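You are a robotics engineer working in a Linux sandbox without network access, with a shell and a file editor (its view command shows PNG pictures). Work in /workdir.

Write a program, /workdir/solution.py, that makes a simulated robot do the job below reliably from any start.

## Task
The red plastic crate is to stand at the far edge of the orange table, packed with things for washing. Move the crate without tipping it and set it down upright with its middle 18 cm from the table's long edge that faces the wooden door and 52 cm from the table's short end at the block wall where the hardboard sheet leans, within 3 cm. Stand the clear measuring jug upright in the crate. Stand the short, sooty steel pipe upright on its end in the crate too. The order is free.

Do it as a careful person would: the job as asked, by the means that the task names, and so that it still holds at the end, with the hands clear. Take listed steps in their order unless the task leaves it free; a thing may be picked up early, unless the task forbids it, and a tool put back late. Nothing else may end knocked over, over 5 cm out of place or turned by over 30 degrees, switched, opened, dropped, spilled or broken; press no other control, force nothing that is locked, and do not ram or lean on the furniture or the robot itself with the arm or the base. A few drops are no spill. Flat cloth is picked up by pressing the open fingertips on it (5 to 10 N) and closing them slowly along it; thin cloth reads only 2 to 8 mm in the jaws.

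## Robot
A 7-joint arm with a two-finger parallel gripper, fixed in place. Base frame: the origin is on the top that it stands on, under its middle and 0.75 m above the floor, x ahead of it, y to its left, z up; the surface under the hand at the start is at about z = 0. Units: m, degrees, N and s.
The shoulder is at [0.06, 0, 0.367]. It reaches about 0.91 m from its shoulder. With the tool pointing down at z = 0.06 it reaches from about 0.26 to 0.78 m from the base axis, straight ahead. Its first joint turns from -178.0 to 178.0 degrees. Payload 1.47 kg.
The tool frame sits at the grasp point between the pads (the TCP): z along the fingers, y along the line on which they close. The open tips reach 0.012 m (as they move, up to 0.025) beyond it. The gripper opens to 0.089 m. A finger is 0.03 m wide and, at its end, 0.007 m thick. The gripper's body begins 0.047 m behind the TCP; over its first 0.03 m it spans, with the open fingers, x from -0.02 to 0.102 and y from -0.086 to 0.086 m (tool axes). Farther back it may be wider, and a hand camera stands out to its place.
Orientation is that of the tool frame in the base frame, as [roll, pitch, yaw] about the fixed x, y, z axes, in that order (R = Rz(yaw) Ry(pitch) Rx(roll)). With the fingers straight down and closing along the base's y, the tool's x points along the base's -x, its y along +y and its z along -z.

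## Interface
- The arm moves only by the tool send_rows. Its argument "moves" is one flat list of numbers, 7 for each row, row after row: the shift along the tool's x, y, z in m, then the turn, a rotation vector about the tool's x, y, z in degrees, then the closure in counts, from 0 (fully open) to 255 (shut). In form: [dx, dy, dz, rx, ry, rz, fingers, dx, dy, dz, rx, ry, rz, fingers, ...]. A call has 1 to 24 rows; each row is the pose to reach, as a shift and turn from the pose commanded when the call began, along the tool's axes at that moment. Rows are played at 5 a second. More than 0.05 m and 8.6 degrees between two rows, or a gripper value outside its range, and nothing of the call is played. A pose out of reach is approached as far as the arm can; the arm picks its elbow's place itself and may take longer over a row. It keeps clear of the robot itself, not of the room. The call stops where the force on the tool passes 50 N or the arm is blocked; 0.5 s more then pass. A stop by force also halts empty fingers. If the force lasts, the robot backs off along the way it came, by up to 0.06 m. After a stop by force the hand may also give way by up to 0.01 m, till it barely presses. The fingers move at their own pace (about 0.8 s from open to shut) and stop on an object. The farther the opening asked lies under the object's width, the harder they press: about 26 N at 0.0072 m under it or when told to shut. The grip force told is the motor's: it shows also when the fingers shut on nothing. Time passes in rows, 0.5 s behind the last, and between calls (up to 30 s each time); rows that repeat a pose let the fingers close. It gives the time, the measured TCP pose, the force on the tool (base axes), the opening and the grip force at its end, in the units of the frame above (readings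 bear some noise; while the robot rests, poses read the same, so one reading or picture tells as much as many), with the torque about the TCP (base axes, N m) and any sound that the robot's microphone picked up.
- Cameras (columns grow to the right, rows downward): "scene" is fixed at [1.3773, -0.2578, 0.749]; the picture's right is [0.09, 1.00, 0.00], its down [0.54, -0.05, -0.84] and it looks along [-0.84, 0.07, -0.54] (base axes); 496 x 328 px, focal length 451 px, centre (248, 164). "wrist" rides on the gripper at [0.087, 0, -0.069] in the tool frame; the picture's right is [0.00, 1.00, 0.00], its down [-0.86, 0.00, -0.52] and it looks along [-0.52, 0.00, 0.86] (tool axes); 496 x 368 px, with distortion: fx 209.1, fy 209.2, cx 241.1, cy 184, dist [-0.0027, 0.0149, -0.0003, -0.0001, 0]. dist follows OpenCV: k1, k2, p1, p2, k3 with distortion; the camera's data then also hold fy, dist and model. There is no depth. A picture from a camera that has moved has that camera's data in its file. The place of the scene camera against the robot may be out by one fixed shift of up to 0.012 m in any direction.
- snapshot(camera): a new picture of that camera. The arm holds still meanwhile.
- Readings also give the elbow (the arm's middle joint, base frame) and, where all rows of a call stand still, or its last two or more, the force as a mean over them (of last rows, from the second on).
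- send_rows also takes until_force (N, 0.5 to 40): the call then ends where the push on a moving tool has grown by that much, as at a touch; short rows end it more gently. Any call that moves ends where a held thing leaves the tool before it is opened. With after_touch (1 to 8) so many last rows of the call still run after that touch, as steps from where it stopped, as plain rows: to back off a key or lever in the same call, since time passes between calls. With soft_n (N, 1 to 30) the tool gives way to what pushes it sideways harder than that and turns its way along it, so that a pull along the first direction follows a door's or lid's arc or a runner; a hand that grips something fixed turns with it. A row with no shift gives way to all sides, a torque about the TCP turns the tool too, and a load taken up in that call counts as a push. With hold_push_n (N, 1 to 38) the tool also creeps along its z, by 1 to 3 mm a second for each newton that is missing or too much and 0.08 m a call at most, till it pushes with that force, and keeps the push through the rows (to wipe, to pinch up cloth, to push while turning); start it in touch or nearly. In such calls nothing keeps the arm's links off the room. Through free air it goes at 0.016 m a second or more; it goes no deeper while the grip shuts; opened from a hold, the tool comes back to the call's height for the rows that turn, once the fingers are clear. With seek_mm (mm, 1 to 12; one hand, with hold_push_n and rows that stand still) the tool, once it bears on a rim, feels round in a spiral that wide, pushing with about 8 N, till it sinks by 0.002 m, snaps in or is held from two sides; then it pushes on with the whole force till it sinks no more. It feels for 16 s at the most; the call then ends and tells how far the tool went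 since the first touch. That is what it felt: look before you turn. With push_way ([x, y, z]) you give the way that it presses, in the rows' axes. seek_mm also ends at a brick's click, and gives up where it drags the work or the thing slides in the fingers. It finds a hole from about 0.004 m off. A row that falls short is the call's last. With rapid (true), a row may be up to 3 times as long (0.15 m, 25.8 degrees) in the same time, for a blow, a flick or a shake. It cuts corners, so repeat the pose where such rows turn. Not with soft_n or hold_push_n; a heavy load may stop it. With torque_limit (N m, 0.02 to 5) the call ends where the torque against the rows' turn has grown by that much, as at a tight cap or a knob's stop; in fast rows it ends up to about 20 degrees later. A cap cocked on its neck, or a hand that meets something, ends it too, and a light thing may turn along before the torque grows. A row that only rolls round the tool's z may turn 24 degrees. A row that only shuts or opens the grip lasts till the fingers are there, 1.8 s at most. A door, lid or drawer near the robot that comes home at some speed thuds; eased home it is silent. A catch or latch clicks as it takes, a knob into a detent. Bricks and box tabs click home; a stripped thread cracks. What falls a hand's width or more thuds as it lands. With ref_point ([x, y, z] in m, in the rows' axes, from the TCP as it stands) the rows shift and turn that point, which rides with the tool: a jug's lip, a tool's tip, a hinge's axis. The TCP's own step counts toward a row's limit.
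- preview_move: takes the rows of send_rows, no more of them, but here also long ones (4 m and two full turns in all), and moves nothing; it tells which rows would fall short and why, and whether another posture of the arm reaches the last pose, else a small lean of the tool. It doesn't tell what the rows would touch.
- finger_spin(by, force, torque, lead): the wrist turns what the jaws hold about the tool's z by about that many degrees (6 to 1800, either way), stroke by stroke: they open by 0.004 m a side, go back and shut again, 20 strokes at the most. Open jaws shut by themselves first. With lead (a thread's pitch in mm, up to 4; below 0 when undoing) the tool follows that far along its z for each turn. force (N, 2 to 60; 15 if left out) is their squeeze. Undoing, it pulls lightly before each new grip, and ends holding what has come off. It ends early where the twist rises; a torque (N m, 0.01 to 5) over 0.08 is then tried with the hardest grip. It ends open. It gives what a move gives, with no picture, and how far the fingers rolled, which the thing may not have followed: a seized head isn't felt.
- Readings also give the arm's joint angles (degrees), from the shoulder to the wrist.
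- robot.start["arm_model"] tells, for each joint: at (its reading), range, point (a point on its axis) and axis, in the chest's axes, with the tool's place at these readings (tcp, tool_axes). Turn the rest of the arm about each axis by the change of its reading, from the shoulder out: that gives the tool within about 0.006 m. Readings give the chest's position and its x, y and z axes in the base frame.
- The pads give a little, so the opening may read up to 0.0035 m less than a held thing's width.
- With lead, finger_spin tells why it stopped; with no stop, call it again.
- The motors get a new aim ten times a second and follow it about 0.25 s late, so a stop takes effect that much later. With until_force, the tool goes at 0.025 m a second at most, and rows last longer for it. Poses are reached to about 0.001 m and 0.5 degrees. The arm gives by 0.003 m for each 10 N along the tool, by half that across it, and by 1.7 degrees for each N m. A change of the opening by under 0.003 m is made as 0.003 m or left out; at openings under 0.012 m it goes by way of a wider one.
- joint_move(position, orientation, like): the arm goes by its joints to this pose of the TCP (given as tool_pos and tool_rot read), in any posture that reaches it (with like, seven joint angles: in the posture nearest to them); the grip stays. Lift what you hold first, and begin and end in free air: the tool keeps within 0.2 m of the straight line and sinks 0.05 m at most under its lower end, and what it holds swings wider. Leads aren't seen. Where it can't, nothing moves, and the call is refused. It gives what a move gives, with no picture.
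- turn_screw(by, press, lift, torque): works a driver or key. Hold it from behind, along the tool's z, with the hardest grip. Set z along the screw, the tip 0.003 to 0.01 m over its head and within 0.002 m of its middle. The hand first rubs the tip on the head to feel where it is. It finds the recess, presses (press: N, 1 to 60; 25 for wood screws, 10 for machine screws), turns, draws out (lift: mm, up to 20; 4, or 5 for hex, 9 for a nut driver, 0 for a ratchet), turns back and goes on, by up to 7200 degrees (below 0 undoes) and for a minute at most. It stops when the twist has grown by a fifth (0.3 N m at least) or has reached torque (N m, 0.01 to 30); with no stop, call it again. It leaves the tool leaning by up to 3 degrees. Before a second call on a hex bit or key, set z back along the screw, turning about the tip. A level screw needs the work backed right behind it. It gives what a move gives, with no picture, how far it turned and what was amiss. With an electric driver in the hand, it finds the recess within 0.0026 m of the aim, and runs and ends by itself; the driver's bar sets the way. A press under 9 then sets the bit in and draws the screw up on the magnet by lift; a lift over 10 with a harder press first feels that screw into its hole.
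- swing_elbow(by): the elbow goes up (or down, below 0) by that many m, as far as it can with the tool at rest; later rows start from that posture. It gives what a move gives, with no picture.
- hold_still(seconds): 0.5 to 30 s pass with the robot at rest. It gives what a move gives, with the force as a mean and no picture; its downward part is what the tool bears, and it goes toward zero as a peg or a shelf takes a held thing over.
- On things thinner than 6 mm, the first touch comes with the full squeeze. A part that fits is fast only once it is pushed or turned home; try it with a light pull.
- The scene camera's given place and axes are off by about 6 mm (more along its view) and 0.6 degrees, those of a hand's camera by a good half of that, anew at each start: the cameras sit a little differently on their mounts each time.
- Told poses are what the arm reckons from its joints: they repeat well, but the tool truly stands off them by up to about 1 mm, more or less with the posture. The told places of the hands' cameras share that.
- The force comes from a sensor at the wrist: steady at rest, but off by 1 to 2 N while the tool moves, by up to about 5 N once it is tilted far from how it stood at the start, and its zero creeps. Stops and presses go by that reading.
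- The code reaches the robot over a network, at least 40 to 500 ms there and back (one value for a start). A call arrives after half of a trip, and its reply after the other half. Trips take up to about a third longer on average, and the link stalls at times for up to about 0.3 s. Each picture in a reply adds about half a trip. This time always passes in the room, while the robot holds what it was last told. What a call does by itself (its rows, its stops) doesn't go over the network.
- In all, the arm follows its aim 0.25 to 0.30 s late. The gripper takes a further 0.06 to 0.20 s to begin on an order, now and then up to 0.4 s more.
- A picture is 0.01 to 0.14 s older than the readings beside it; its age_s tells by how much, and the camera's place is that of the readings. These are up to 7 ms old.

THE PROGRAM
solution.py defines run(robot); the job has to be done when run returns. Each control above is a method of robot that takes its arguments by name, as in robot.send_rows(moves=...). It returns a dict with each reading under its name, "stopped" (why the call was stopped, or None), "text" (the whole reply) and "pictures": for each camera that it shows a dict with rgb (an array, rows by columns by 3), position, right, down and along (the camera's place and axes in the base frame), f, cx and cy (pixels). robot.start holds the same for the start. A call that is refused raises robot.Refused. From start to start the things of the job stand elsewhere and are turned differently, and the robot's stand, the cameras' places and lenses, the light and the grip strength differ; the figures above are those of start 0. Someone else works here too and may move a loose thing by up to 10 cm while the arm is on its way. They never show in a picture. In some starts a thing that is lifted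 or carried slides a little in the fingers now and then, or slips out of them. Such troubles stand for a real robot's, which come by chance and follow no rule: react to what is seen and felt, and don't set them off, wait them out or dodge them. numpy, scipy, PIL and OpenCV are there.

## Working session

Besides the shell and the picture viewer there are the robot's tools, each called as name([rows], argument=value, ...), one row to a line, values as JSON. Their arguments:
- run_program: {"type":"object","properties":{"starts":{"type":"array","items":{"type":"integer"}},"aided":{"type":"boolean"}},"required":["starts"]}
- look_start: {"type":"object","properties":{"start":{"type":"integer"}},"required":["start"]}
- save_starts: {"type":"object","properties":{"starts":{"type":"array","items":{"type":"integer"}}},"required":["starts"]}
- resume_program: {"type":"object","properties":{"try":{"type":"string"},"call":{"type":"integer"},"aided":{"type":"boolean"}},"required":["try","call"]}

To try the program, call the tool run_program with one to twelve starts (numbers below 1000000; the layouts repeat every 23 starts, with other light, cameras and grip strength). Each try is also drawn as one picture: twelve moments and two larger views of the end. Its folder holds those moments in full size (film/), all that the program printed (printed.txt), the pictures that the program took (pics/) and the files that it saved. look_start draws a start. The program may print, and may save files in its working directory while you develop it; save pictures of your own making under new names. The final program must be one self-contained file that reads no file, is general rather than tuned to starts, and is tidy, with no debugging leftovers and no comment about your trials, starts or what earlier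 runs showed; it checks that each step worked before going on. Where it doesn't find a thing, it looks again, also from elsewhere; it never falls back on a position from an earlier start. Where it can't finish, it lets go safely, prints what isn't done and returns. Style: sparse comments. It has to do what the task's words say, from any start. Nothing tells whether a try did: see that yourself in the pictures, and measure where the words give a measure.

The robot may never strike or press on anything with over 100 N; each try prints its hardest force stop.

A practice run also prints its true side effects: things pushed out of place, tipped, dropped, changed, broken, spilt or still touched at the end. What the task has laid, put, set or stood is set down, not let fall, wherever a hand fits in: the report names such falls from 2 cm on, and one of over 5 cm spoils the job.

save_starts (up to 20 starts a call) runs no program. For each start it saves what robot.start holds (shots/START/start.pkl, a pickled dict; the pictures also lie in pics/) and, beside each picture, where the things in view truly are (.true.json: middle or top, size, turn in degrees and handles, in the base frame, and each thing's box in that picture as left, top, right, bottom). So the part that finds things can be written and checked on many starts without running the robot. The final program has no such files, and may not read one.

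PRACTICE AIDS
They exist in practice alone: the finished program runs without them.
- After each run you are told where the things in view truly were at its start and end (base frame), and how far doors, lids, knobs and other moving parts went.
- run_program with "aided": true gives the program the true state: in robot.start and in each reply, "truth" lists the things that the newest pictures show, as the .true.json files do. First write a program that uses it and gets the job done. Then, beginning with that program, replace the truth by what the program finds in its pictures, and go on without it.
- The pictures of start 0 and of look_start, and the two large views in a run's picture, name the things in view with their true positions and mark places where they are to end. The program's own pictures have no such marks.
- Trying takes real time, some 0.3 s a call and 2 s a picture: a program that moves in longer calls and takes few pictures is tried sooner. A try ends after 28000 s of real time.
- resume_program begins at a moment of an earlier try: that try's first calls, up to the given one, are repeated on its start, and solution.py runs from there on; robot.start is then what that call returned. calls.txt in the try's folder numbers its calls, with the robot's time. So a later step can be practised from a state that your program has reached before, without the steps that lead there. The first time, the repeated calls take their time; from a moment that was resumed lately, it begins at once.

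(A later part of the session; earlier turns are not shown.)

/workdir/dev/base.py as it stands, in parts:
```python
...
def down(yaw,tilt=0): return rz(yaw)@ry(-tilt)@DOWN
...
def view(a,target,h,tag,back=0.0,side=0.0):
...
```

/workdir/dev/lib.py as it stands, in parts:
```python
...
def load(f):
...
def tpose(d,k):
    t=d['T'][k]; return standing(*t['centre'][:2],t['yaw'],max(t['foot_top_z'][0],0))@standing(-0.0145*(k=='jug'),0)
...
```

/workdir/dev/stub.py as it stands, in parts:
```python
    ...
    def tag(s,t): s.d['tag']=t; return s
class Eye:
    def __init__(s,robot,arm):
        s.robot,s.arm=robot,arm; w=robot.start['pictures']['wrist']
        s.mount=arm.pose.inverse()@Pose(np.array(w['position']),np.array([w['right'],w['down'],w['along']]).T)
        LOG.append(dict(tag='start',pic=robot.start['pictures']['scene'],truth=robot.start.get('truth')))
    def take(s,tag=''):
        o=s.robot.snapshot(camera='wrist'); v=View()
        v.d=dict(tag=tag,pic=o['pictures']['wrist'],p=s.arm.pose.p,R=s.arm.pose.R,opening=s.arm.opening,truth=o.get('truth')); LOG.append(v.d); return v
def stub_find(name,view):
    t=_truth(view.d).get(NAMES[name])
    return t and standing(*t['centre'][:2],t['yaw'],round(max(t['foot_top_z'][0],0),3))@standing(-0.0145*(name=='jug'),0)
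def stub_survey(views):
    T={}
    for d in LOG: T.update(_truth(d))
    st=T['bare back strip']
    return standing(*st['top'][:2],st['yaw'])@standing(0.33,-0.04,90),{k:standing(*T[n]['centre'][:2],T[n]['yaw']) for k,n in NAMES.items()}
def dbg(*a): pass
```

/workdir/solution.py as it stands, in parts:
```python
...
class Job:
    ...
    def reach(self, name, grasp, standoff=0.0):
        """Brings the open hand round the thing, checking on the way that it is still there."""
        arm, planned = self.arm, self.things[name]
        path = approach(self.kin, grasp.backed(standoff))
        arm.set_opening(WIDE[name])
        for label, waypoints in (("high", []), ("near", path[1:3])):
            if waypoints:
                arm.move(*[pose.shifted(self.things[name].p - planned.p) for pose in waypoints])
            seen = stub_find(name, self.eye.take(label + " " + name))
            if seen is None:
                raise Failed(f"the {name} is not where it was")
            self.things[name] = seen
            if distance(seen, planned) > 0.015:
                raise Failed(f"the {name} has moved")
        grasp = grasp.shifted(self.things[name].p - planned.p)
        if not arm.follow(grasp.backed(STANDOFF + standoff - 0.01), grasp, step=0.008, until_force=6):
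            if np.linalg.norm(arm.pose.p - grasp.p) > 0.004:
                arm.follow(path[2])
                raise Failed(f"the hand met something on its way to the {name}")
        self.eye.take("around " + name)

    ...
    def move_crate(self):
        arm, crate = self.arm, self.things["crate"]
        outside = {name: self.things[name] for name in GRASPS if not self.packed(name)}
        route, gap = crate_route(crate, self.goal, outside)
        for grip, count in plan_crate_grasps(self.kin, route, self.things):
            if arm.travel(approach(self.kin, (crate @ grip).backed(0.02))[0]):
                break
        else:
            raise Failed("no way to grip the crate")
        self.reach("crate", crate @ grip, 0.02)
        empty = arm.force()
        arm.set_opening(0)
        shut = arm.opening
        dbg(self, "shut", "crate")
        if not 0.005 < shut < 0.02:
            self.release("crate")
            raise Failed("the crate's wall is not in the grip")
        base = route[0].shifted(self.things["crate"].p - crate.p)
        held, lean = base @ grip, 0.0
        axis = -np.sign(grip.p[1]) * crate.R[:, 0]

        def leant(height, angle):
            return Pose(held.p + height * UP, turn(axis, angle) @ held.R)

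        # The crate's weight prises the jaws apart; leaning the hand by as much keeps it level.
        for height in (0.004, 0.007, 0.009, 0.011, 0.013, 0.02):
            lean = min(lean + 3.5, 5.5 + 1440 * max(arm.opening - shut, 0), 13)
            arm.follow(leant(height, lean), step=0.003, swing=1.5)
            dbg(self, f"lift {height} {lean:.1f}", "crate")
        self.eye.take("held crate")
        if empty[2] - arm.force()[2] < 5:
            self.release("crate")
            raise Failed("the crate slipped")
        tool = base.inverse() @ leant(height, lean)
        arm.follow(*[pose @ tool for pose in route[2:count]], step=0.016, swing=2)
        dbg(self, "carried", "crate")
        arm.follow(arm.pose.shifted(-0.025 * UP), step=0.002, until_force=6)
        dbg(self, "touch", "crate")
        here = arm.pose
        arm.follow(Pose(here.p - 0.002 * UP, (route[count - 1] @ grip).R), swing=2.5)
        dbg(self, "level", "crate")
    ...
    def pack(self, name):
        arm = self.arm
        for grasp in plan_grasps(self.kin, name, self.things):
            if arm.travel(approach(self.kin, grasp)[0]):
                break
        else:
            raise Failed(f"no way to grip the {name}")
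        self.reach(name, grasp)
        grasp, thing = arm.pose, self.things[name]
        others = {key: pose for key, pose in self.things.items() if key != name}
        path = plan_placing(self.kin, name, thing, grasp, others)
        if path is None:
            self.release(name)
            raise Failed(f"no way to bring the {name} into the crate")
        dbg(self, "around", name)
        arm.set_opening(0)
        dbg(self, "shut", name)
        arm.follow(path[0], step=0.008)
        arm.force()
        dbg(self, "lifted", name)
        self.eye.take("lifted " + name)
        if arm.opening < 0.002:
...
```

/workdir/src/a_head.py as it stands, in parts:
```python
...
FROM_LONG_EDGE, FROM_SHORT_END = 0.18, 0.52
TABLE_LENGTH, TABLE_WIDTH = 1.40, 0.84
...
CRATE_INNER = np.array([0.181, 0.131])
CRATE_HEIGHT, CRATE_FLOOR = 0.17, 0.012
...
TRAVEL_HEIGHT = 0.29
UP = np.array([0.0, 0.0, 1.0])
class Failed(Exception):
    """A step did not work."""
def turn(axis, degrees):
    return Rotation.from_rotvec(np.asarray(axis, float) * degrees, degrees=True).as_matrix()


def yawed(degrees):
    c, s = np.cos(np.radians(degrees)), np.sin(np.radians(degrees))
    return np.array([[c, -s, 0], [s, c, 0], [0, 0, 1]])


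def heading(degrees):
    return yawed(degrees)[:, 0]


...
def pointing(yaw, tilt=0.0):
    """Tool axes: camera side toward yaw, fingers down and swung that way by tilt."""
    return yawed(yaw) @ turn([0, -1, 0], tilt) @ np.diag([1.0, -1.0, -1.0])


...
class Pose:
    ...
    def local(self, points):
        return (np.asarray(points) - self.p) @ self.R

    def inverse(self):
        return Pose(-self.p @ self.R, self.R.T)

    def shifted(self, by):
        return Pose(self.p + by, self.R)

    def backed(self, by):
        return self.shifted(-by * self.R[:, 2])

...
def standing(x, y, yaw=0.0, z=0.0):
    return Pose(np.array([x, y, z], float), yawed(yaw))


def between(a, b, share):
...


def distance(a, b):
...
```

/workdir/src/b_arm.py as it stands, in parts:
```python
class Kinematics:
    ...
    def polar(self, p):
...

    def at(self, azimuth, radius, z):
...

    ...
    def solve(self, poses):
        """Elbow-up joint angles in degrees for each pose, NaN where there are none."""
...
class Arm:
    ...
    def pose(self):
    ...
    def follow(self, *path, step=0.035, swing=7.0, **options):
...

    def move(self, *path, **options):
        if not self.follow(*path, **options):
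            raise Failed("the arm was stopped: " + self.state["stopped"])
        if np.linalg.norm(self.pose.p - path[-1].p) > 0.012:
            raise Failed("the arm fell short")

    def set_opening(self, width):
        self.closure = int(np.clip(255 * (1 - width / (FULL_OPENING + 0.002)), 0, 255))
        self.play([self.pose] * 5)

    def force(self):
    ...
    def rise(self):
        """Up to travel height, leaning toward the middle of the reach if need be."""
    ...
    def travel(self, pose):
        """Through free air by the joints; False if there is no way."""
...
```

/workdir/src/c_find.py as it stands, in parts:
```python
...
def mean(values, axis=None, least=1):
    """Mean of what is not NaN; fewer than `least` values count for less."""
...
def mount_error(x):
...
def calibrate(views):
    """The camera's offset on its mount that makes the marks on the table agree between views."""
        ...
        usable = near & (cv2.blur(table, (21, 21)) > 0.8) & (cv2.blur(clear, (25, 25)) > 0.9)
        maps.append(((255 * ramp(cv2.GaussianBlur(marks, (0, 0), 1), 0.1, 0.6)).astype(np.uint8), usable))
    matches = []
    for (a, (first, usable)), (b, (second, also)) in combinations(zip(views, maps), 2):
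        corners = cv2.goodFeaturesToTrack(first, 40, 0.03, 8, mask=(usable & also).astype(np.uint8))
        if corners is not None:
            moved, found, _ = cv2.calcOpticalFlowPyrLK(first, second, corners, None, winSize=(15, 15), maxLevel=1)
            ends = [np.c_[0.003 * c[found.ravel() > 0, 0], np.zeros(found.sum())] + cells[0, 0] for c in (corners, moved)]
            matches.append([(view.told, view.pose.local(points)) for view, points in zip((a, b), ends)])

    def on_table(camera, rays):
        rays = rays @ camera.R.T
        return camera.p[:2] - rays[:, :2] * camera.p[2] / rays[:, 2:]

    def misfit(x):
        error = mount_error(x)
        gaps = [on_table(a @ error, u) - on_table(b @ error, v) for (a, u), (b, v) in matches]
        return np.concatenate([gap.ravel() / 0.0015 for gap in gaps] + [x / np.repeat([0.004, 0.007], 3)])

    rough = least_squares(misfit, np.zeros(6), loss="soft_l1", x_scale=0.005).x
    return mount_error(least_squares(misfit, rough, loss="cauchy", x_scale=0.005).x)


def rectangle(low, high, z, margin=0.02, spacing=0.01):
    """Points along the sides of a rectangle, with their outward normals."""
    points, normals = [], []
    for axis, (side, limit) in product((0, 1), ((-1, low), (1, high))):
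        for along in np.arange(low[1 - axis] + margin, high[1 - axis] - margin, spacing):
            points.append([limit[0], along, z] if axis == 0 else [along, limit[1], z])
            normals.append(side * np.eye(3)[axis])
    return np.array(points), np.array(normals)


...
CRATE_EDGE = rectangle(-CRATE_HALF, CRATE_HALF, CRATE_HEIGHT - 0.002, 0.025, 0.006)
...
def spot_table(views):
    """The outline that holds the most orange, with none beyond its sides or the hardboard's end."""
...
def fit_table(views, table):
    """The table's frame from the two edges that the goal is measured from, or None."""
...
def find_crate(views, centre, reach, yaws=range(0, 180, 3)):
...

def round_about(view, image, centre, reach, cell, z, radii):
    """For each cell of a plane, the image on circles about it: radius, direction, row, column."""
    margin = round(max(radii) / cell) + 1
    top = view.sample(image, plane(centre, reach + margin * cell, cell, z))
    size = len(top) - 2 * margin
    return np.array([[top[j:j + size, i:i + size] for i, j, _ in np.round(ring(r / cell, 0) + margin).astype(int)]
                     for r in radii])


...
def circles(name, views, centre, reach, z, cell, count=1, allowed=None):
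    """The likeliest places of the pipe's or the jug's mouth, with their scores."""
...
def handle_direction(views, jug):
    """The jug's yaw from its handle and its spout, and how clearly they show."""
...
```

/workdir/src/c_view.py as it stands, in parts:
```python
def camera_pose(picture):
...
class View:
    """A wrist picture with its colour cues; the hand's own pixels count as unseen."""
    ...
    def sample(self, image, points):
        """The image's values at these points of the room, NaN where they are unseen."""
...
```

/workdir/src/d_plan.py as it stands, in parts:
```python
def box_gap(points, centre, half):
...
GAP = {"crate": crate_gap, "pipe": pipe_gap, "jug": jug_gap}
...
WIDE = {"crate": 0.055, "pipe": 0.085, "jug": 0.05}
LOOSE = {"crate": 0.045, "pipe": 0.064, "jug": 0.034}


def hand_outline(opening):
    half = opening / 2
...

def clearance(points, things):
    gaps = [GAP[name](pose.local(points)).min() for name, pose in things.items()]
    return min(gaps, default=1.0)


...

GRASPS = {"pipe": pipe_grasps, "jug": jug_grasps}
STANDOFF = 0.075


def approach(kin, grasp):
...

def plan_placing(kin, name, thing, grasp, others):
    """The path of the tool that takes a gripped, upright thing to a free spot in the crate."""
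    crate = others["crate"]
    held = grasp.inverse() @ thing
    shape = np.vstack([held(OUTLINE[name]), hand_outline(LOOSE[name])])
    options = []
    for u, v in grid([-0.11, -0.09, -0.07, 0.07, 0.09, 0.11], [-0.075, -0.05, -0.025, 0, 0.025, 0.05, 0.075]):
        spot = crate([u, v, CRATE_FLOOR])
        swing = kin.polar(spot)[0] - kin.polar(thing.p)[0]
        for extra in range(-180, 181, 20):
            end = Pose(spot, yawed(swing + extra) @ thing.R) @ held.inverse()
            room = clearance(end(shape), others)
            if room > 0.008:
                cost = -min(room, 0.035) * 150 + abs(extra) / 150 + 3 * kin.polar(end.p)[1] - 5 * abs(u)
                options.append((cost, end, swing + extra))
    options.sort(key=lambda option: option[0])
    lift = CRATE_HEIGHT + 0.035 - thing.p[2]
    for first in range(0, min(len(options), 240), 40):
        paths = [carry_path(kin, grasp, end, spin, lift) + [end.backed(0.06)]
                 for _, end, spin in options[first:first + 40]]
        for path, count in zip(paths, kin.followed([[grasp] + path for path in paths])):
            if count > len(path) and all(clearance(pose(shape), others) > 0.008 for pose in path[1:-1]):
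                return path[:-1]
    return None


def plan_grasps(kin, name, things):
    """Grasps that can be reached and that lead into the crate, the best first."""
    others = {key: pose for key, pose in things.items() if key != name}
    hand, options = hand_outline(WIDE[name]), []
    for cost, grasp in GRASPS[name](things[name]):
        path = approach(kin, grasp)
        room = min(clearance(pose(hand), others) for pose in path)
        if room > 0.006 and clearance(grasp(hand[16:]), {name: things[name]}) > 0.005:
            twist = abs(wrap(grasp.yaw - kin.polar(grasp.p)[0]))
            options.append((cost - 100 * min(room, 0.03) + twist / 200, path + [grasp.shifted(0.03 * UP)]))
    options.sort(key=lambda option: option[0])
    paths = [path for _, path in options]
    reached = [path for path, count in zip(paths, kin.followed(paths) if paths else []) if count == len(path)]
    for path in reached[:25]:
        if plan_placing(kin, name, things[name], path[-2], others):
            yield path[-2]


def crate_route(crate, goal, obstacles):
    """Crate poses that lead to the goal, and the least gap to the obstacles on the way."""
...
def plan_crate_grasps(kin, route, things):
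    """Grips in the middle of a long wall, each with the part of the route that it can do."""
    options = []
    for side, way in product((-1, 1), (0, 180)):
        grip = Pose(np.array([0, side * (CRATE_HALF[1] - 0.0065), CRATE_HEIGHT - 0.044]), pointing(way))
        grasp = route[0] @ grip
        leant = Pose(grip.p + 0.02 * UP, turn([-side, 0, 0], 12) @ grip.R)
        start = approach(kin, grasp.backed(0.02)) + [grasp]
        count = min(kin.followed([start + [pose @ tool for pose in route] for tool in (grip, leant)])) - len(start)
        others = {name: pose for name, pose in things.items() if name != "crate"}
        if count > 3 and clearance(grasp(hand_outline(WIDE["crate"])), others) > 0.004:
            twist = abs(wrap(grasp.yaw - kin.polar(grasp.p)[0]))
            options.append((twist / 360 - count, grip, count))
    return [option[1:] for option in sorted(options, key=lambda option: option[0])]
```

```bash
cd /workdir; cp -r src src_aided_backup; python - <<'EOF'
s=open('src/c_find.py').read()
a=s.index('    def misfit(x):'); b=s.index('def rectangle')
s=s[:a]+'''    def misfit(x):
        error = mount_error(x)
        gaps = [on_table(a @ error, u) - on_table(b @ error, v) for (a, u), (b, v) in matches]
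        return np.concatenate([np.arcsinh(gap.ravel() / 0.0015) for gap in gaps] + [x / spread])

    spread = np.repeat([0.004, 0.007], 3)
    return mount_error(least_squares(misfit, np.zeros(6), bounds=(-4 * spread, 4 * spread), x_scale=spread).x)


'''+s[b:]
s=s.replace('''def round_about(''','''def crate_still_there(view, crate):
    """Whether the crate's colour ends at the rim of each wall that is in view."""
    points, normals = CRATE_EDGE
    facing = ((crate.local(view.pose.p) - points) * normals).sum(1) < 0.012
    inside, outside = (view.sample(view.crate, crate(points + by * normals)) for by in (-0.01, 0.016))
    steps = np.where(facing, inside - outside, np.nan)
    walls = [steps[normals @ normal > 0.5] for normal in np.unique(normals, axis=0)]
    return min((mean(wall) for wall in walls if np.isfinite(wall).sum() >= 8), default=0) > 0.4


def round_about(''')
open('src/c_find.py','w').write(s)
EOF
cat > dev/t.py <<'EOF'
exec(open('dev/lib.py').read())
rng=np.random.default_rng(0)
for f in sorted(glob.glob('runs/01[01]*/log.pkl')):
    L,T=load(f); e=calibrate([d['v'] for d in L[1:12]]); e8=calibrate([d['v'] for d in L[1:9]]); ea=calibrate([d['v'] for d in L[1:] if d['tag'].split()[0] in('survey','end','top','high')])
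    o=f"{(1000*ea.p).round(1)} {(1000*(e.p-ea.p)).round(1)} {np.degrees(Rotation.from_matrix(e.R.T@ea.R).magnitude()):.2f} {(1000*(e8.p-ea.p)).round(1)} {np.degrees(Rotation.from_matrix(e8.R.T@ea.R).magnitude()):.2f}"
    for d in L:
        if d['tag'] in('high crate','near crate'):
            v=d['v']; v.pose=v.told@e; tp=tpose(d,'crate')
            o+=f" {d['tag'][0]}{sum(crate_still_there(v,tp.shifted(0.005*heading(a))) for a in range(0,360,45))}/{sum(crate_still_there(v,tp.shifted(0.05*heading(a))) for a in range(0,360,10))}"
    print(f[5:16],o)
EOF
python dev/t.py
```

```text
010_start11 [-1.2  0.8  3.1] [-0.3  0.4 -0.4] 0.05 [-0.3 -3.1 -1.8] 0.17 h8/2 n8/6
010_start7/ [ 4.5 -0.4  2.1] [-0.  -0.4 -1.1] 0.06 [-1.1 12.  13.9] 0.17 h7/4 n8/6
011_start10 [-1.7  2.5 -1.5] [-1.8 -0.6  0.1] 0.09 [-0.9 -0.1  0.7] 0.07 h8/4 n8/4 h8/3 n5/5
011_start13 [ 3.5 -2.4  4.8] [ 0.3  0.2 -0.2] 0.06 [0.8 0.9 0.2] 0.07 h8/3 n8/6
011_start16 [-4.1 -0.2 -7.5] [-0.5 -0.5  0.3] 0.07 [ 0.5 16.2 21.2] 0.24 h8/2 n0/4
011_start17 [-0.2  2.5 -4.4] [-0.3 -0.4 -0.3] 0.07 [-0.1  2.9  1. ] 0.13 h8/3 n4/6
011_start19 [-0.7 -3.7 -7.1] [-0.4 -0.3  0.6] 0.08 [-2.3 10.7 19.2] 0.47 h8/2 n8/5
011_start2/ [-1.3  7.9  8.4] [ 0.1 -0.1 -0.4] 0.05 [ 1.3 -0.2  0.3] 0.06 h8/3 n8/3 h8/4 n8/6
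011_start27 [-1.6  2.   2.3] [0.  0.4 0.1] 0.03 [ 0.1 -0.7  0.1] 0.03 h8/2 n8/6
011_start8/ [ 1.2 -3.7 -1.6] [ 0.5 -1.  -0.6] 0.09 [-2.  19.1 17.6] 0.22 h8/2 n8/6
```

```bash
cd /workdir; python - <<'EOF'
s=open('src/c_find.py').read()
a=s.index('    def on_table(camera, rays)'); b=s.index('    spread = np.repeat')
s=s[:a]+'''    def on_table(camera, rays):
        rays = rays @ camera.R.T
        return camera.p[:2] - rays[:, :2] * camera.p[2] / rays[:, 2:]

    def gaps(a, u, b, v):
        return (on_table(a, u) - on_table(b, v)).ravel() / (0.0013 * (a.p[2] + b.p[2]))

    def misfit(x):
        error = mount_error(x)
        return np.concatenate([np.arcsinh(gaps(a @ error, u, b @ error, v)) for a, u, b, v in matches] + [x / spread])

'''+s[b:]
s=s.replace("matches.append([(view.told, view.pose.local(points)) for view, points in zip((a, b), ends)])","matches.append((a.told, a.pose.local(ends[0]), b.told, b.pose.local(ends[1])))")
s=s.replace('''    facing = ((crate.local(view.pose.p) - points) * normals).sum(1) < 0.012
    inside''','''    sight = crate.local(view.pose.p) - points
    facing = ((sight * normals).sum(1) < 0.02) & (sight[:, 2] > 0.48 * np.linalg.norm(sight, axis=1))
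    inside''')
open('src/c_find.py','w').write(s)

s=open('src/c_view.py').read()
s=s.rstrip()+'''


class Eye:
    def __init__(self, robot, arm):
        self.robot, self.arm = robot, arm
        self.mount = arm.pose.inverse() @ camera_pose(robot.start["pictures"]["wrist"])
        self.error = standing(0, 0)

    def take(self):
        view = View(self.robot.snapshot(camera="wrist")["pictures"]["wrist"], self.arm.pose, self.arm.opening)
        view.pose = view.told @ self.error
        return view

    def calibrate(self, views):
        self.error = calibrate(views)
        for view in views:
            view.pose = view.told @ self.error

    def look_at(self, target, height, slant=0, twist=0):
        """A view of the target from that height, as near to that slant and twist as the arm allows."""
        kin = self.arm.kin
        azimuth = kin.polar(target)[0]
        options = []
        for yaw, angle in product((0, -45, 45, -90, 90, -150, 150), range(-30, 61, 10)):
            R = pointing(azimuth + yaw, angle + 21)
            camera = target - (height - target[2]) * (np.tan(np.radians(angle)) * heading(azimuth + yaw) - UP)
            options.append((abs(angle - slant) + abs(yaw - twist) / 12, Pose(camera - R @ self.mount.p, R)))
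        poses = [pose for _, pose in sorted(options, key=lambda option: option[0])]
        for pose in [pose for pose, q in zip(poses, kin.solve(poses)) if q[3] < 160][:8]:
            if self.arm.travel(pose):
                return self.take()
        raise Failed("no place to look from")

    def look_round(self, offset=0):
        return [self.take() for azimuth in range(offset - 120, 101, 40)
                if self.arm.travel(Pose(self.arm.kin.at(azimuth, 0.45, 0.6), pointing(azimuth, 40)))]


'''
open('src/c_view.py','w').write(s)
EOF
python dev/t.py; cat dev/plan_test.py
```

```text
010_start11 [-1.1  0.7  2.8] [-0.4  0.1 -0.4] 0.05 [-0.2 -4.2 -2.1] 0.21 h8/0 n8/6
010_start7/ [4.  0.6 0.7] [ 0.4 -0.9 -1. ] 0.09 [0.6 0.5 0.3] 0.03 h5/1 n8/6
011_start10 [-1.6  2.6 -2.1] [-1.9 -1.1  0.1] 0.11 [-0.8 -2.7  0.1] 0.18 h8/1 n8/6 h8/0 n8/6
011_start13 [ 3.5 -2.3  4.5] [ 0.3 -0.6 -0.4] 0.10 [ 1.1 -0.5 -0.1] 0.12 h8/3 n8/6
011_start16 [-4.1  0.6 -8.8] [-0.4 -0.9  0.4] 0.08 [1.3 0.7 1.7] 0.10 h8/0 n8/6
011_start17 [-0.2  2.6 -4.7] [-0.1 -1.4 -0.7] 0.10 [0.3 0.2 0.2] 0.15 h8/1 n8/6
011_start19 [-1.  -3.2 -8.1] [-0.5  0.2 -0. ] 0.11 [-0.6  1.4  4.4] 0.22 h8/0 n8/6
011_start2/ [-1.3  8.   7.9] [ 0.  -0.3 -0.4] 0.04 [ 1.9 -6.5 -2.8] 0.26 h8/0 n8/6 h8/1 n8/6
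011_start27 [-1.4  2.   1.8] [-0.1 -0.3 -0. ] 0.04 [ 0.1 -2.3 -0.1] 0.10 h8/0 n8/6
011_start8/ [ 0.9 -3.  -2.6] [ 0.6 -0.9 -0.7] 0.09 [-1.3  6.7  3.5] 0.17 h8/0 n8/6
import sys,json,pickle,time
exec(''.join(open(f'src/{n}.py').read() for n in ['a_head','b_arm','d_plan']))
for s in (eval(sys.argv[1]) if len(sys.argv)>1 else range(23)):
    d=pickle.load(open(f'shots/{s}/start.pkl','rb')); T={}
    for cam in ['scene','wrist']:
        for t in json.load(open(f'shots/{s}/pics/000_{cam}.true.json'))['things']: T[t['name']]=t
    g=lambda n:standing(*T[n]['centre'][:2],T[n]['yaw'])
    things=dict(crate=g('plastic crate'),jug=g('measuring jug'),pipe=g('steel pipe mould'))
    st=T['bare back strip']; goal=standing(*st['top'][:2],st['yaw'])@standing(0.33,-0.04,90)
    kin=Kinematics(d); t0=time.time()
    route,gap=crate_route(things['crate'],goal,{k:v for k,v in things.items() if k!='crate'})
    o=plan_crate_grasps(kin,route,things)
    out=f'{s} gap {gap:.3f} counts {[c for _,c in o]}'
    things['crate']=goal
    for n in ['pipe','jug']:
        gr=next(plan_grasps(kin,n,things),None)
        if gr is None: out+=f' {n} NONE'; continue
        oth={k:v for k,v in things.items() if k!=n}
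        path=plan_placing(kin,n,things[n],gr,oth)
        new=path[-1]@(gr.inverse()@things[n])
        out+=f' | {n} r {kin.polar(things[n].p)[1]:.2f} tilt {np.degrees(np.arcsin(gr.R[2,0])):.0f} j7 {wrap(gr.yaw-kin.polar(gr.p)[0]):.0f} ang {bearing(things[n].local(gr.p)):.0f} -> {goal.local(new.p)[:2].round(3)} room {clearance(new(OUTLINE[n]),oth):.3f}'
        things[n]=new
    print(out,f'{time.time()-t0:.1f}s',flush=True)
```

```bash
cd /workdir; python - <<'EOF'
s=open('src/d_plan.py').read()
a=s.index('STANDOFF = 0.075'); b=s.index('def plan_placing')
s=s[:a]+'''

def approach(kin, name, grasp):
    """From travel height to the grasp; at the last pose but one the fingertips are just over the thing."""
    near = grasp.backed(STANDOFF[name] + 0.035)
    azimuth, radius = kin.polar(near.p)
    farthest = 0.66 + 0.15 * np.linalg.norm(grasp.R[:2, 2])
    high = Pose(kin.at(azimuth, np.clip(radius, 0.3, farthest), TRAVEL_HEIGHT), grasp.R)
    return [high, between(high, near, 0.5), near, grasp.backed(STANDOFF[name]), grasp]


def carry_path(kin, start, end, spin, lift):
    """Up, round the base with the thing kept level, and straight down."""
    (a0, r0), (a1, r1) = kin.polar(start.p), kin.polar(end.p)
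    top = np.interp(r0, [0, 0.3, 0.65, 0.67, 1], [0.18, 0.3, 0.65, 0.65, 0.98])
    radii = [top, *np.linspace(np.clip(r0, 0.3, 0.7), r1, 6)[1:]]
    arc = [Pose(kin.at(a0 + s * (a1 - a0), r, start.p[2] + lift), yawed(s * spin) @ start.R)
           for s, r in zip(np.linspace(0, 1, 6), radii)]
    low = start.shifted(0.03 * UP)
    return [low, between(low, arc[0], 0.5), *arc, between(arc[-1], end, 0.5), end]


'''+s[b:]
s=s.replace('''LOOSE = {"crate": 0.045, "pipe": 0.064, "jug": 0.034}
''','''LOOSE = {"crate": 0.045, "pipe": 0.064, "jug": 0.034}
GRIPPED = {"crate": (0.005, 0.02), "pipe": (0.033, 0.047), "jug": (0.002, 0.013)}
STANDOFF = {"crate": 0.075, "pipe": 0.05, "jug": 0.048}
''')
s=s.replace("path = approach(kin, grasp)\n","path = approach(kin, name, grasp)\n")
s=s.replace("start = approach(kin, grasp.backed(0.02)) + [grasp]","start = approach(kin, \"crate\", grasp)")
s=s.replace('''GRASPS = {"pipe": pipe_grasps, "jug": jug_grasps}


''','''GRASPS = {"pipe": pipe_grasps, "jug": jug_grasps}

''').replace('''GRASPS = {"pipe": pipe_grasps, "jug": jug_grasps}

def''','''GRASPS = {"pipe": pipe_grasps, "jug": jug_grasps}


def''')
open('src/d_plan.py','w').write(s)
EOF
cat > src/e_job.py <<'EOF'
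class Job:
    def __init__(self, robot):
        self.arm = Arm(robot)
        self.kin = self.arm.kin
        self.eye = Eye(robot, self.arm)
        self.table = self.goal = None
        self.things, self.missed = {}, {}
        self.sweeps = 0

    def look_round(self):
        self.sweeps += 1
        return self.eye.look_round(-20 * (self.sweeps % 2 == 0))

    def survey(self):
        views = self.look_round()
        rough = spot_table(views)
        for x, y, height, twist in ((-0.1, -0.7, 0.6, 0), (-0.1, -0.3, 0.6, 0), (-0.5, -0.45, 0.46, 45),
                                    (-0.85, -0.45, 0.46, -45)):
            views.append(self.eye.look_at(rough([x, y, 0]), height, 10, twist))
        self.eye.calibrate(views)
        self.table = fit_table(views, rough) or fit_table(views, spot_table(views))
        if self.table is None:
            raise Failed("the table's edges are not to be made out")
        self.goal = self.table @ standing(-FROM_SHORT_END, -FROM_LONG_EDGE, 90)
        self.things = {name: guess for name in GAP for guess in self.search(name, views)[:1]}

    def search(self, name, views):
        """Likely places of a thing anywhere on the table."""
        half = np.array([TABLE_LENGTH, TABLE_WIDTH]) / 2
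        middle = self.table([*-half, 0])
        if name == "crate":
            return [crate for crate in [find_crate(views, middle, 0.7)] if crate]
        peaks = circles(name, views, middle, 0.8, 0.0, 0.004, 3,
                        lambda cells: box_gap(self.table.local(cells)[..., :2], -half, half) < 0)
        return [pose for _, pose in peaks]

    def guesses(self, name):
        if name in self.things:
            yield self.things[name]
        yield from self.search(name, self.look_round())

    def in_crate(self, pose):
        return bool((np.abs(self.things["crate"].local(pose.p)[:2]) < CRATE_INNER).all())

    def find(self, name, views, guess):
        if name == "crate":
            return find_crate(views, guess.p, 0.16)
        rough = circles(name, views, guess.p, 0.15, guess.p[2], 0.002)[0][1]
        score, thing = circles(name, views, rough.p, 0.012, CRATE_FLOOR * self.in_crate(rough), 0.001)[0]
        if score < 0.5 or (score < 0.65 and len(views) == 1 and distance(thing, guess) > 0.02):
            return None
        if name == "jug":
            yaw, clarity = handle_direction(views, thing)
            return Pose(thing.p, yawed(yaw)) if clarity > 0.25 or len(views) > 1 else None
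        return thing

    def locate(self, name):
        """Finds a thing anew: at its last place, from above and from aside, then all over the table."""
        for guess in self.guesses(name):
            views = []
            for slant, twist in ((0, 0), (20, 45)):
                height = 0.58 if name == "crate" else 0.46
                views.append(self.eye.look_at(guess.p + 0.08 * UP, height, slant, twist))
                found = self.find(name, views, guess)
                if found:
                    self.things[name] = found
                    return found
        raise Failed(f"the {name} is not to be seen standing")

    def still_there(self, name, refine):
        view, thing = self.eye.take(), self.things[name]
        if name == "crate":
            return crate_still_there(view, thing)
        score, seen = circles(name, [view], thing.p, 0.01, thing.p[2], 0.001)[0]
        if refine and score > 0.55:
            self.things[name] = Pose(seen.p, thing.R)
        return score > 0.44

    def reach(self, name, grasp):
        """Brings the open hand round the thing, looking on the way whether it is still there."""
        arm, planned = self.arm, self.things[name]
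        # A thing that was missed from close by, yet then found in the same place, is just hard to see there.
        wary = name not in self.missed or distance(self.missed[name], planned) > 0.012
        high, _, near, over, _ = approach(self.kin, name, grasp)
        arm.set_opening(WIDE[name])
        for stop in (high, near, over, grasp):
            pose = stop.shifted(self.things[name].p - planned.p)
            if stop is not high and not arm.feel_to(pose, 6):
                trouble = f"the hand met something on its way to the {name}"
            elif (stop is grasp and name == "crate") or self.still_there(name, stop is not grasp) or not wary:
                continue
            else:
                self.missed[name] = planned
                trouble = f"the {name} is not where it was"
            if stop is not high:
                arm.follow(arm.pose.backed(0.05), step=0.015)
            raise Failed(trouble)

    def holds(self, name):
        low, high = GRIPPED[name]
        return low < self.arm.opening < high

    def release(self, name):
        self.arm.set_opening(max(LOOSE[name], self.arm.opening + 0.012))
        self.arm.follow(self.arm.pose.backed(STANDOFF[name] + 0.012), step=0.015)
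        self.arm.rise()

    def move_crate(self, route):
        arm, crate = self.arm, self.things["crate"]
        for grip, count in plan_crate_grasps(self.kin, route, self.things):
            if arm.travel(approach(self.kin, "crate", crate @ grip)[0]):
                break
        else:
            raise Failed("no way to grip the crate")
        self.reach("crate", crate @ grip)
        empty = arm.force()
        arm.set_opening(0)
        shut, reached = arm.opening, crate
        if not self.holds("crate"):
            self.release("crate")
            raise Failed("the crate's wall is not in the grip")

        def borne():
            return empty[2] - arm.force()[2] > 5

        # The crate's weight prises the jaws apart; leaning the hand by as much keeps it level.
        lean = 0.0
        for height in (0.004, 0.007, 0.009, 0.011, 0.013, 0.017):
            lean = min(lean + 3.5, 5.5 + 1440 * max(arm.opening - shut, 0), 13)
            tool = Pose(grip.p + height * UP, turn([-np.sign(grip.p[1]), 0, 0], lean) @ grip.R)
            arm.follow(crate @ tool, step=0.003, swing=1.5)
        if borne():
            arm.follow(*[pose @ tool for pose in route[2:count]], step=0.016, swing=2, until_force=7)
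            reached = min(route, key=lambda pose: distance(pose @ tool, arm.pose))
        slipped = not borne()
        if not slipped:
            arm.follow(arm.pose.shifted(-0.025 * UP), step=0.002, until_force=6)
        arm.follow(Pose(arm.pose.p - 0.002 * UP, (reached @ grip).R), swing=2.5)
        for name in [name for name in GRASPS if self.in_crate(self.things[name])] + ["crate"]:
            self.things[name] = reached @ crate.inverse() @ self.things[name]
        self.release("crate")
        if slipped:
            raise Failed("the crate slipped")

    def set_down(self, name, end):
        """Lowers the held thing until it stands; False if it meets nothing at about that height."""
        arm = self.arm
        if arm.pose.p[2] > end.p[2] + 0.03 and not arm.feel_to(end.shifted(0.03 * UP), 4):
            return self.holds(name) and arm.pose.p[2] < end.p[2] + 0.06
        return not arm.feel_to(end.shifted(-0.025 * UP), 4, step=0.002) and self.holds(name)

    def pack(self, name):
        arm = self.arm
        for grasp in plan_grasps(self.kin, name, self.things):
            if arm.travel(approach(self.kin, name, grasp)[0]):
                break
        else:
            raise Failed(f"no way to grip the {name}")
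        self.reach(name, grasp)
        grasp, thing = arm.pose, self.things[name]
        held = grasp.inverse() @ thing
        path = plan_placing(self.kin, name, thing, grasp, without(self.things, name))
        if path is None:
            self.release(name)
            raise Failed(f"no way to bring the {name} into the crate")
        arm.set_opening(0)
        if not self.holds(name):
            self.release(name)
            raise Failed(f"the {name} is not in the grip")
        low, *aloft, _, end = path
        done = (arm.follow(low, step=0.008) and self.holds(name) and arm.follow(*aloft, step=0.03)
                and self.holds(name) and self.set_down(name, end))
        if not done and self.holds(name):
            back = [low, *aloft][::-1]
            nearest = min(range(len(back)), key=lambda i: (round(distance(back[i], arm.pose), 2), -back[i].p[2]))
            arm.follow(*back[nearest:], step=0.03)
            self.set_down(name, grasp)
        below = arm.pose @ held
        self.things[name] = standing(*below.p[:2], below.yaw, CRATE_FLOOR * self.in_crate(below))
        self.release(name)
        if not done:
            raise Failed(f"the {name} did not get into the crate")

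    def step(self):
        """Does the next thing that fresh looks show to be missing; True when there is none."""
        if self.goal is None:
            self.survey()
        crate = self.locate("crate")
        if distance(crate, self.goal) > (0.02 if any(map(self.packed, GRASPS)) else 0.012):
            outside = {name: self.things[name] for name in GRASPS if not self.in_crate(self.locate(name))}
            route, gap = crate_route(crate, self.goal, outside)
            if gap > 0.012:
                self.move_crate(route)
            else:
                self.pack(min(outside, key=lambda name: crate_route(crate, self.goal, {name: outside[name]})[1]))
            return False
        for name in GRASPS:
            if not self.in_crate(self.locate(name)):
                self.pack(name)
                return False
        return True

    def packed(self, name):
        return name in self.things and "crate" in self.things and self.in_crate(self.things[name])

    def left_undone(self):
        placed = self.goal and "crate" in self.things and distance(self.things["crate"], self.goal) < 0.03
        return ["the crate is not at its place"] * (not placed) + [
            f"the {name} does not stand in the crate" for name in GRASPS if not self.packed(name)]


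def run(robot):
    job = Job(robot)
    setbacks = 0
    for _ in range(20):
        try:
            if job.step():
                return
        except (Failed, robot.Refused) as reason:
            print("Setback:", reason)
            setbacks += 1
            if setbacks == 8:
                break
    job.arm.rise()
    print("Not done:", "; ".join(job.left_undone()) or "the last check")
EOF
python - <<'EOF'
s=open('/workdir/src/b_arm.py').read()
a=s.index('    def move(self'); b=s.index('    def set_opening')
s=s[:a]+'''    def feel_to(self, pose, force, step=0.02):
        """Goes there unless something is in the way; a stop with no lasting push is passed over."""
        free = self.force()
        for _ in range(3):
            if self.follow(pose, step=step, until_force=force):
                break
            if np.linalg.norm(self.force() - free) > 1.0:
                break
        return np.linalg.norm(self.pose.p - pose.p) < 0.004

'''+s[b:]
open('/workdir/src/b_arm.py','w').write(s)
s=open('/workdir/src/d_plan.py').read()
s=s.replace('''def clearance(points''','''def without(things, name):
    return {key: pose for key, pose in things.items() if key != name}


def clearance(points''')
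s=s.replace('others = {key: pose for key, pose in things.items() if key != name}','others = without(things, name)')
s=s.replace('''        others = {name: pose for name, pose in things.items() if name != "crate"}
        if count > 3 and clearance(grasp(hand_outline(WIDE["crate"])), others) > 0.004:''','''        if count > 3 and clearance(grasp(hand_outline(WIDE["crate"])), without(things, "crate")) > 0.004:''')
open('/workdir/src/d_plan.py','w').write(s)
EOF
grep -h "STOP" runs/011*/trace.txt | grep -v crate | cut -c1-150 | head -24; timeout 500 python dev/plan_test.py | cut -c1-210
```

```text
90 send_ pack:pipe t138 [0.7412, -0.1073, 0.1022] F[0.1, 0.1, 0.6] o0.0416 STOP stopped in row 19: the force on the tool changed by as much as was ask
124 send_ pack:jug t192 [0.7591, -0.0233, 0.1463] F[-0.5, -0.1, 0.2] o0.0066 STOP stopped in row 19: the force on the tool changed by as much as was a
65 send_ pack:pipe t106 [0.5249, -0.4827, 0.1094] F[0.2, -0.3, 0.0] o0.0408 STOP stopped in row 15: the force on the tool changed by as much as was as
89 send_ pack:jug t143 [0.4091, -0.5959, 0.1441] F[0.0, -0.4, 0.0] o0.0055 STOP stopped in row 18: the force on the tool changed by as much as was ask
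66 send_ pack:pipe t113 [0.4905, -0.2094, 0.1016] F[-0.3, 0.1, 0.9] o0.0411 STOP stopped in row 18: the force on the tool changed by as much as was as
90 send_ pack:jug t154 [0.5727, -0.1315, 0.1444] F[0.0, -0.3, 0.3] o0.0064 STOP stopped in row 18: the force on the tool changed by as much as was ask
66 send_ pack:pipe t100 [0.5434, -0.4991, 0.1005] F[-0.1, 0.2, -0.4] o0.0415 STOP stopped in row 19: the force on the tool changed by as much as was a
90 send_ pack:jug t135 [0.4059, -0.615, 0.1449] F[0.4, 0.1, -0.6] o0.006 STOP stopped in row 19: the force on the tool changed by as much as was ask |
67 send_ pack:pipe t140 [0.4511, -0.1585, 0.1023] F[-0.5, 0.1, 0.7] o0.0412 STOP stopped in row 18: the force on the tool changed by as much as was as
95 send_ pack:jug t192 [0.6035, -0.1845, 0.15] F[0.0, 0.1, 0.1] o0.0055 STOP stopped in row 15: the force on the tool changed by as much as was ask |j
91 send_ pack:pipe t147 [0.5871, 0.0306, 0.1013] F[0.0, -0.1, 0.3] o0.0409 STOP stopped in row 19: the force on the tool changed by as much as was ask
115 send_ pack:jug t184 [0.6673, -0.0544, 0.1457] F[0.2, -0.5, -0.6] o0.0068 STOP stopped in row 19: the force on the tool changed by as much as was a
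67 send_ pack:pipe t123 [0.7136, 0.0295, 0.1022] F[0.9, -0.1, 0.4] o0.0411 STOP stopped in row 18: the force on the tool changed by as much as was ask
91 send_ pack:jug t168 [0.7308, -0.1091, 0.1426] F[0.7, 0.2, 0.3] o0.006 STOP stopped in row 19: the force on the tool changed by as much as was ask |
68 send_ pack:pipe t119 [0.204, -0.4274, 0.1024] F[0.6, -0.3, 0.5] o0.0412 STOP stopped in row 18: the force on the tool changed by as much as was ask
82 send_ reach:jug<pack:jug t139 [0.1135, -0.2601, 0.1694] F[0.7, 0.2, 1.9] o0.0492 STOP stopped in row 8: the force on the tool changed by as much as
104 send_ pack:jug t177 [0.3266, -0.5891, 0.1433] F[0.2, 0.1, 0.4] o0.0055 STOP stopped in row 19: the force on the tool changed by as much as was ask
0 gap 0.144 counts [np.int64(10), np.int64(10)] | pipe r 0.28 tilt 0 j7 5 ang 0 -> [0.07 0.05] room 0.061 | jug r 0.74 tilt -0 j7 71 ang -90 -> [-0.07 -0.  ] room 0.032 0.9s
1 gap 0.052 counts [np.int64(25), np.int64(25), np.int64(12), np.int64(12)] | pipe r 0.67 tilt 0 j7 6 ang 0 -> [0.07 0.05] room 0.061 | jug r 0.78 tilt -0 j7 -93 ang 135 -> [-0.09 -0.  ] room 0.029 0.8s
2 gap 0.166 counts [np.int64(15), np.int64(15)] | pipe r 0.24 tilt 0 j7 -2 ang 0 -> [0.07 0.05] room 0.062 | jug r 0.80 tilt -12 j7 -133 ang -75 -> [-0.07  -0.025] room 0.032 1.5s
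3 gap 0.083 counts [np.int64(25), np.int64(25), np.int64(7), np.int64(7)] | pipe r 0.28 tilt 0 j7 -2 ang 0 -> [0.07 0.05] room 0.061 | jug r 0.77 tilt -0 j7 -111 ang 135 -> [-0.09 -0.  ] room 0.029 0.9s
4 gap 0.114 counts [np.int64(25), np.int64(25), np.int64(6), np.int64(6)] | pipe r 0.65 tilt 0 j7 -4 ang 0 -> [0.07 0.05] room 0.061 | jug r 0.79 tilt 10 j7 -61 ang 90 -> [-0.07  -0.025] room 0.038 2.3s
5 gap 0.041 counts [np.int64(25), np.int64(25), np.int64(11), np.int64(11)] | pipe r 0.33 tilt 0 j7 -3 ang 0 -> [0.07  0.075] room 0.036 | jug r 0.77 tilt -0 j7 -89 ang -45 -> [-0.07  -0.025] room 0.036 0.8s
6 gap 0.090 counts [np.int64(25), np.int64(25)] | pipe r 0.66 tilt 0 j7 -0 ang 0 -> [0.07 0.05] room 0.061 | jug r 0.77 tilt -0 j7 -65 ang 90 -> [-0.07  -0.025] room 0.045 0.9s
7 gap 0.028 counts [np.int64(25), np.int64(25), np.int64(15)] | pipe r 0.19 tilt -12 j7 -3 ang 0 -> [-0.11  0.  ] room 0.051 | jug r 0.32 tilt -0 j7 -46 ang 90 -> [0.07 0.  ] room 0.038 0.8s
8 gap 0.066 counts [np.int64(25)] | pipe r 0.30 tilt 0 j7 5 ang 0 -> [-0.11  0.  ] room 0.051 | jug r 0.21 tilt -0 j7 -105 ang 60 -> [0.07  0.025] room 0.048 0.8s
9 gap 0.060 counts [np.int64(25), np.int64(25), np.int64(8), np.int64(8)] | pipe r 0.60 tilt 0 j7 3 ang 0 -> [0.07 0.05] room 0.061 | jug r 0.78 tilt -0 j7 -106 ang -60 -> [-0.07  -0.025] room 0.044 0.9s
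10 gap 0.053 counts [np.int64(13), np.int64(13)] | pipe r 0.64 tilt 0 j7 -40 ang 0 -> [0.07  0.025] room 0.086 | jug r 0.80 tilt -12 j7 120 ang 105 -> [-0.07  -0.025] room 0.040 1.8s
11 gap 0.105 counts [np.int64(25), np.int64(25)] | pipe r 0.52 tilt 0 j7 -3 ang 0 -> [0.07  0.075] room 0.037 | jug r 0.83 tilt 28 j7 46 ang 90 -> [-0.07   0.025] room 0.039 1.1s
12 gap 0.107 counts [np.int64(25), np.int64(25), np.int64(15), np.int64(15)] | pipe r 0.51 tilt 0 j7 -0 ang 0 -> [0.07 0.05] room 0.061 | jug r 0.80 tilt 10 j7 44 ang -60 -> [-0.07  -0.025] room 0.041 1.0s
13 gap 0.060 counts [np.int64(25), np.int64(25), np.int64(9), np.int64(9)] | pipe r 0.54 tilt 0 j7 -6 ang 0 -> [0.07 0.05] room 0.062 | jug r 0.77 tilt -0 j7 -50 ang -105 -> [-0.07 -0.  ] room 0.025 0.9s
14 gap 0.084 counts [np.int64(25), np.int64(25)] | pipe r 0.43 tilt 0 j7 6 ang 0 -> [0.07 0.05] room 0.061 | jug r 0.73 tilt -0 j7 17 ang 90 -> [-0.07   0.025] room 0.035 1.1s
15 gap 0.110 counts [np.int64(25), np.int64(25)] | pipe r 0.60 tilt 0 j7 -2 ang 0 -> [0.07  0.075] room 0.036 | jug r 0.78 tilt -0 j7 70 ang -90 -> [-0.07 -0.  ] room 0.033 0.9s
16 gap 0.049 counts [np.int64(25), np.int64(25), np.int64(18)] | pipe r 0.23 tilt 0 j7 -164 ang 0 -> [0.11 0.  ] room 0.051 | jug r 0.24 tilt -12 j7 -40 ang -75 -> [-0.07   0.025] room 0.038 0.8s
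17 gap 0.102 counts [np.int64(25), np.int64(25), np.int64(8), np.int64(8)] | pipe r 0.64 tilt 0 j7 -111 ang 0 -> [0.07  0.025] room 0.086 | jug r 0.79 tilt 20 j7 -2 ang -90 -> [-0.07  0.  ] room 0.041 1.4s
18 gap 0.095 counts [np.int64(11), np.int64(11)] | pipe r 0.58 tilt 0 j7 -1 ang 0 -> [0.07 0.05] room 0.061 | jug r 0.79 tilt 10 j7 42 ang -90 -> [-0.07 -0.  ] room 0.041 1.2s
19 gap 0.111 counts [np.int64(25)] | pipe r 0.24 tilt 0 j7 -6 ang 0 -> [-0.11  0.  ] room 0.051 | jug r 0.37 tilt -0 j7 -6 ang 90 -> [0.07  0.025] room 0.046 0.8s
20 gap 0.092 counts [np.int64(25), np.int64(25), np.int64(15), np.int64(15)] | pipe r 0.56 tilt 0 j7 4 ang 0 -> [0.07 0.05] room 0.062 | jug r 0.81 tilt 20 j7 35 ang 90 -> [-0.07 -0.  ] room 0.034 1.4s
21 gap 0.059 counts [np.int64(17), np.int64(17)] | pipe r 0.45 tilt 0 j7 2 ang 0 -> [0.07 0.05] room 0.061 | jug r 0.76 tilt 10 j7 17 ang -75 -> [-0.07  -0.025] room 0.035 1.2s
22 gap 0.058 counts [np.int64(25), np.int64(25)] | pipe r 0.31 tilt 0 j7 3 ang 0 -> [0.07 0.05] room 0.061 | jug r 0.76 tilt -0 j7 -89 ang 90 -> [-0.07  -0.025] room 0.046 0.9s
```

```bash
cd /workdir; python - <<'EOF'
s=open('/workdir/src/b_arm.py').read()
a=s.index('    def feel_to(self'); b=s.index('    def set_opening')
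s=s[:a]+'''    def feel_to(self, pose, force, step=0.02, tries=1):
        """Goes there unless something is in the way; further tries make sure of a touch."""
        for _ in range(tries):
            start = self.pose
            if self.follow(pose, step=step, until_force=force) or np.linalg.norm(self.pose.p - start.p) < 0.004:
                break
        return np.linalg.norm(self.pose.p - pose.p) < 0.004

'''+s[b:]
open('/workdir/src/b_arm.py','w').write(s)
s=open('/workdir/src/e_job.py').read()
s=s.replace("arm.feel_to(end.shifted(0.03 * UP), 4)","arm.feel_to(end.shifted(0.03 * UP), 4, tries=3)").replace("4, step=0.002)","4, step=0.002, tries=3)")
open('/workdir/src/e_job.py','w').write(s)
EOF
cat > dev/build.sh <<'EOF'
#!/bin/bash
cd /workdir
python - "$@" <<'PY'
import sys,re
parts=[open(f'src/{n}.py').read().strip('\n') for n in ['a_head','b_arm','c_view','c_find','d_plan','e_job']]
s='\n\n\n'.join(parts)+'\n'
if sys.argv[1:]!=['final']: s+=open('dev/tail.py').read()
open('solution.py','w').write(s); compile(s,'solution.py','exec'); print(len(s.split('\n')),'lines')
PY
EOF
chmod +x dev/build.sh; dev/build.sh; python -m pyflakes solution.py 2>&1 | head
```

```text
1020 lines
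python3.13: No module named pyflakes
```

run_program(starts=[5,30], aided=true)

```text
start 5: the program ran to its end; ended at 237 s after 106 calls; force stops 0; side effects: none; picture: runs/012_start5/film.png
truly, at the start (base frame, m): plastic crate middle [0.529, -0.04, 0.085], turned 90.0 degrees; bare back strip top [0.33, 0.0, 0.0], turned 0.0 degrees; measuring jug middle [0.75, -0.34, 0.073], turned -160.0 degrees; crate top [0.529, -0.04, 0.012], turned 90.0 degrees; steel pipe mould middle [0.239, -0.279, 0.058], turned -78.0 degrees
truly, at the end (base frame, m): plastic crate middle [0.657, -0.046, 0.085], turned 90.0 degrees; bare back strip top [0.33, 0.0, 0.0], turned 0.0 degrees; measuring jug middle [0.675, -0.107, 0.085], turned 132.0 degrees; crate top [0.657, -0.046, 0.012], turned 90.0 degrees; steel pipe mould middle [0.58, 0.028, 0.07], turned -21.0 degrees

start 30: the program ran to its end; ended at 239 s after 118 calls; force stops 0; side effects: none; picture: runs/012_start30/film.png
truly, at the start (base frame, m): plastic crate middle [0.586, 0.212, 0.085], turned 0.0 degrees; bare back strip top [0.6, 0.17, 0.0], turned -90.0 degrees; measuring jug middle [0.273, -0.239, 0.073], turned 79.0 degrees; crate top [0.586, 0.212, 0.012], turned 0.0 degrees; steel pipe mould middle [0.188, 0.14, 0.058], turned 88.0 degrees
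truly, at the end (base frame, m): plastic crate middle [0.556, -0.156, 0.085], turned 0.0 degrees; bare back strip top [0.6, 0.17, 0.0], turned -90.0 degrees; measuring jug middle [0.637, -0.143, 0.085], turned 54.0 degrees; crate top [0.556, -0.156, 0.012], turned 0.0 degrees; steel pipe mould middle [0.444, -0.131, 0.07], turned 23.0 degrees
Setback: the pipe is not where it was
```

```bash
cd /workdir; cat > dev/report.py <<'EOF'
import sys,glob,pickle,re,numpy as np
for d in sorted(sum((glob.glob(a) for a in sys.argv[1:]),[])):
    L=pickle.load(open(d+'/log.pkl','rb')); tr=open(d+'/trace.txt').read(); T={}
    for x in L:
        for t in x.get('truth') or []: T[t['name']]=t
    st=T['bare back strip']; a=np.radians(st['yaw']); R=np.array([[np.cos(a),-np.sin(a)],[np.sin(a),np.cos(a)]])
    e=(np.array(T['plastic crate']['centre'][:2])-st['top'][:2])@R-[0.33,-0.04]
    tl={k:[float(m) for m in re.findall(r'\|'+k+r' \(\[[^\]]*\], [^,]*, ([-\d.]+)',tr)] for k in('crate','pipe','jug')}
    n=int(d.split('start')[1])
    print(d[5:],f'L{n%23}','err',(1000*e).round(),'maxtilt',{k[0]:max(v) for k,v in tl.items()},'end',[v[-1] for v in tl.values()],'pics',len(L),'refused',tr.count('REFUSED'),re.findall(r'STOP (?!stopped in row \d+: the force on the tool changed)(.{0,60})',tr),re.findall(r'sound.{0,40}',tr))
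EOF
python dev/report.py 'runs/012*'
```

```text
012_start30 L7 err [-4. -4.] maxtilt {'c': 2.0, 'p': 0.0, 'j': 1.0} end [0.0, 0.0, 0.0] pics 39 refused 0 [] []
012_start5 L5 err [-3. -6.] maxtilt {'c': 2.0, 'p': 0.0, 'j': 3.0} end [0.0, 0.0, 0.0] pics 34 refused 0 [] []
```

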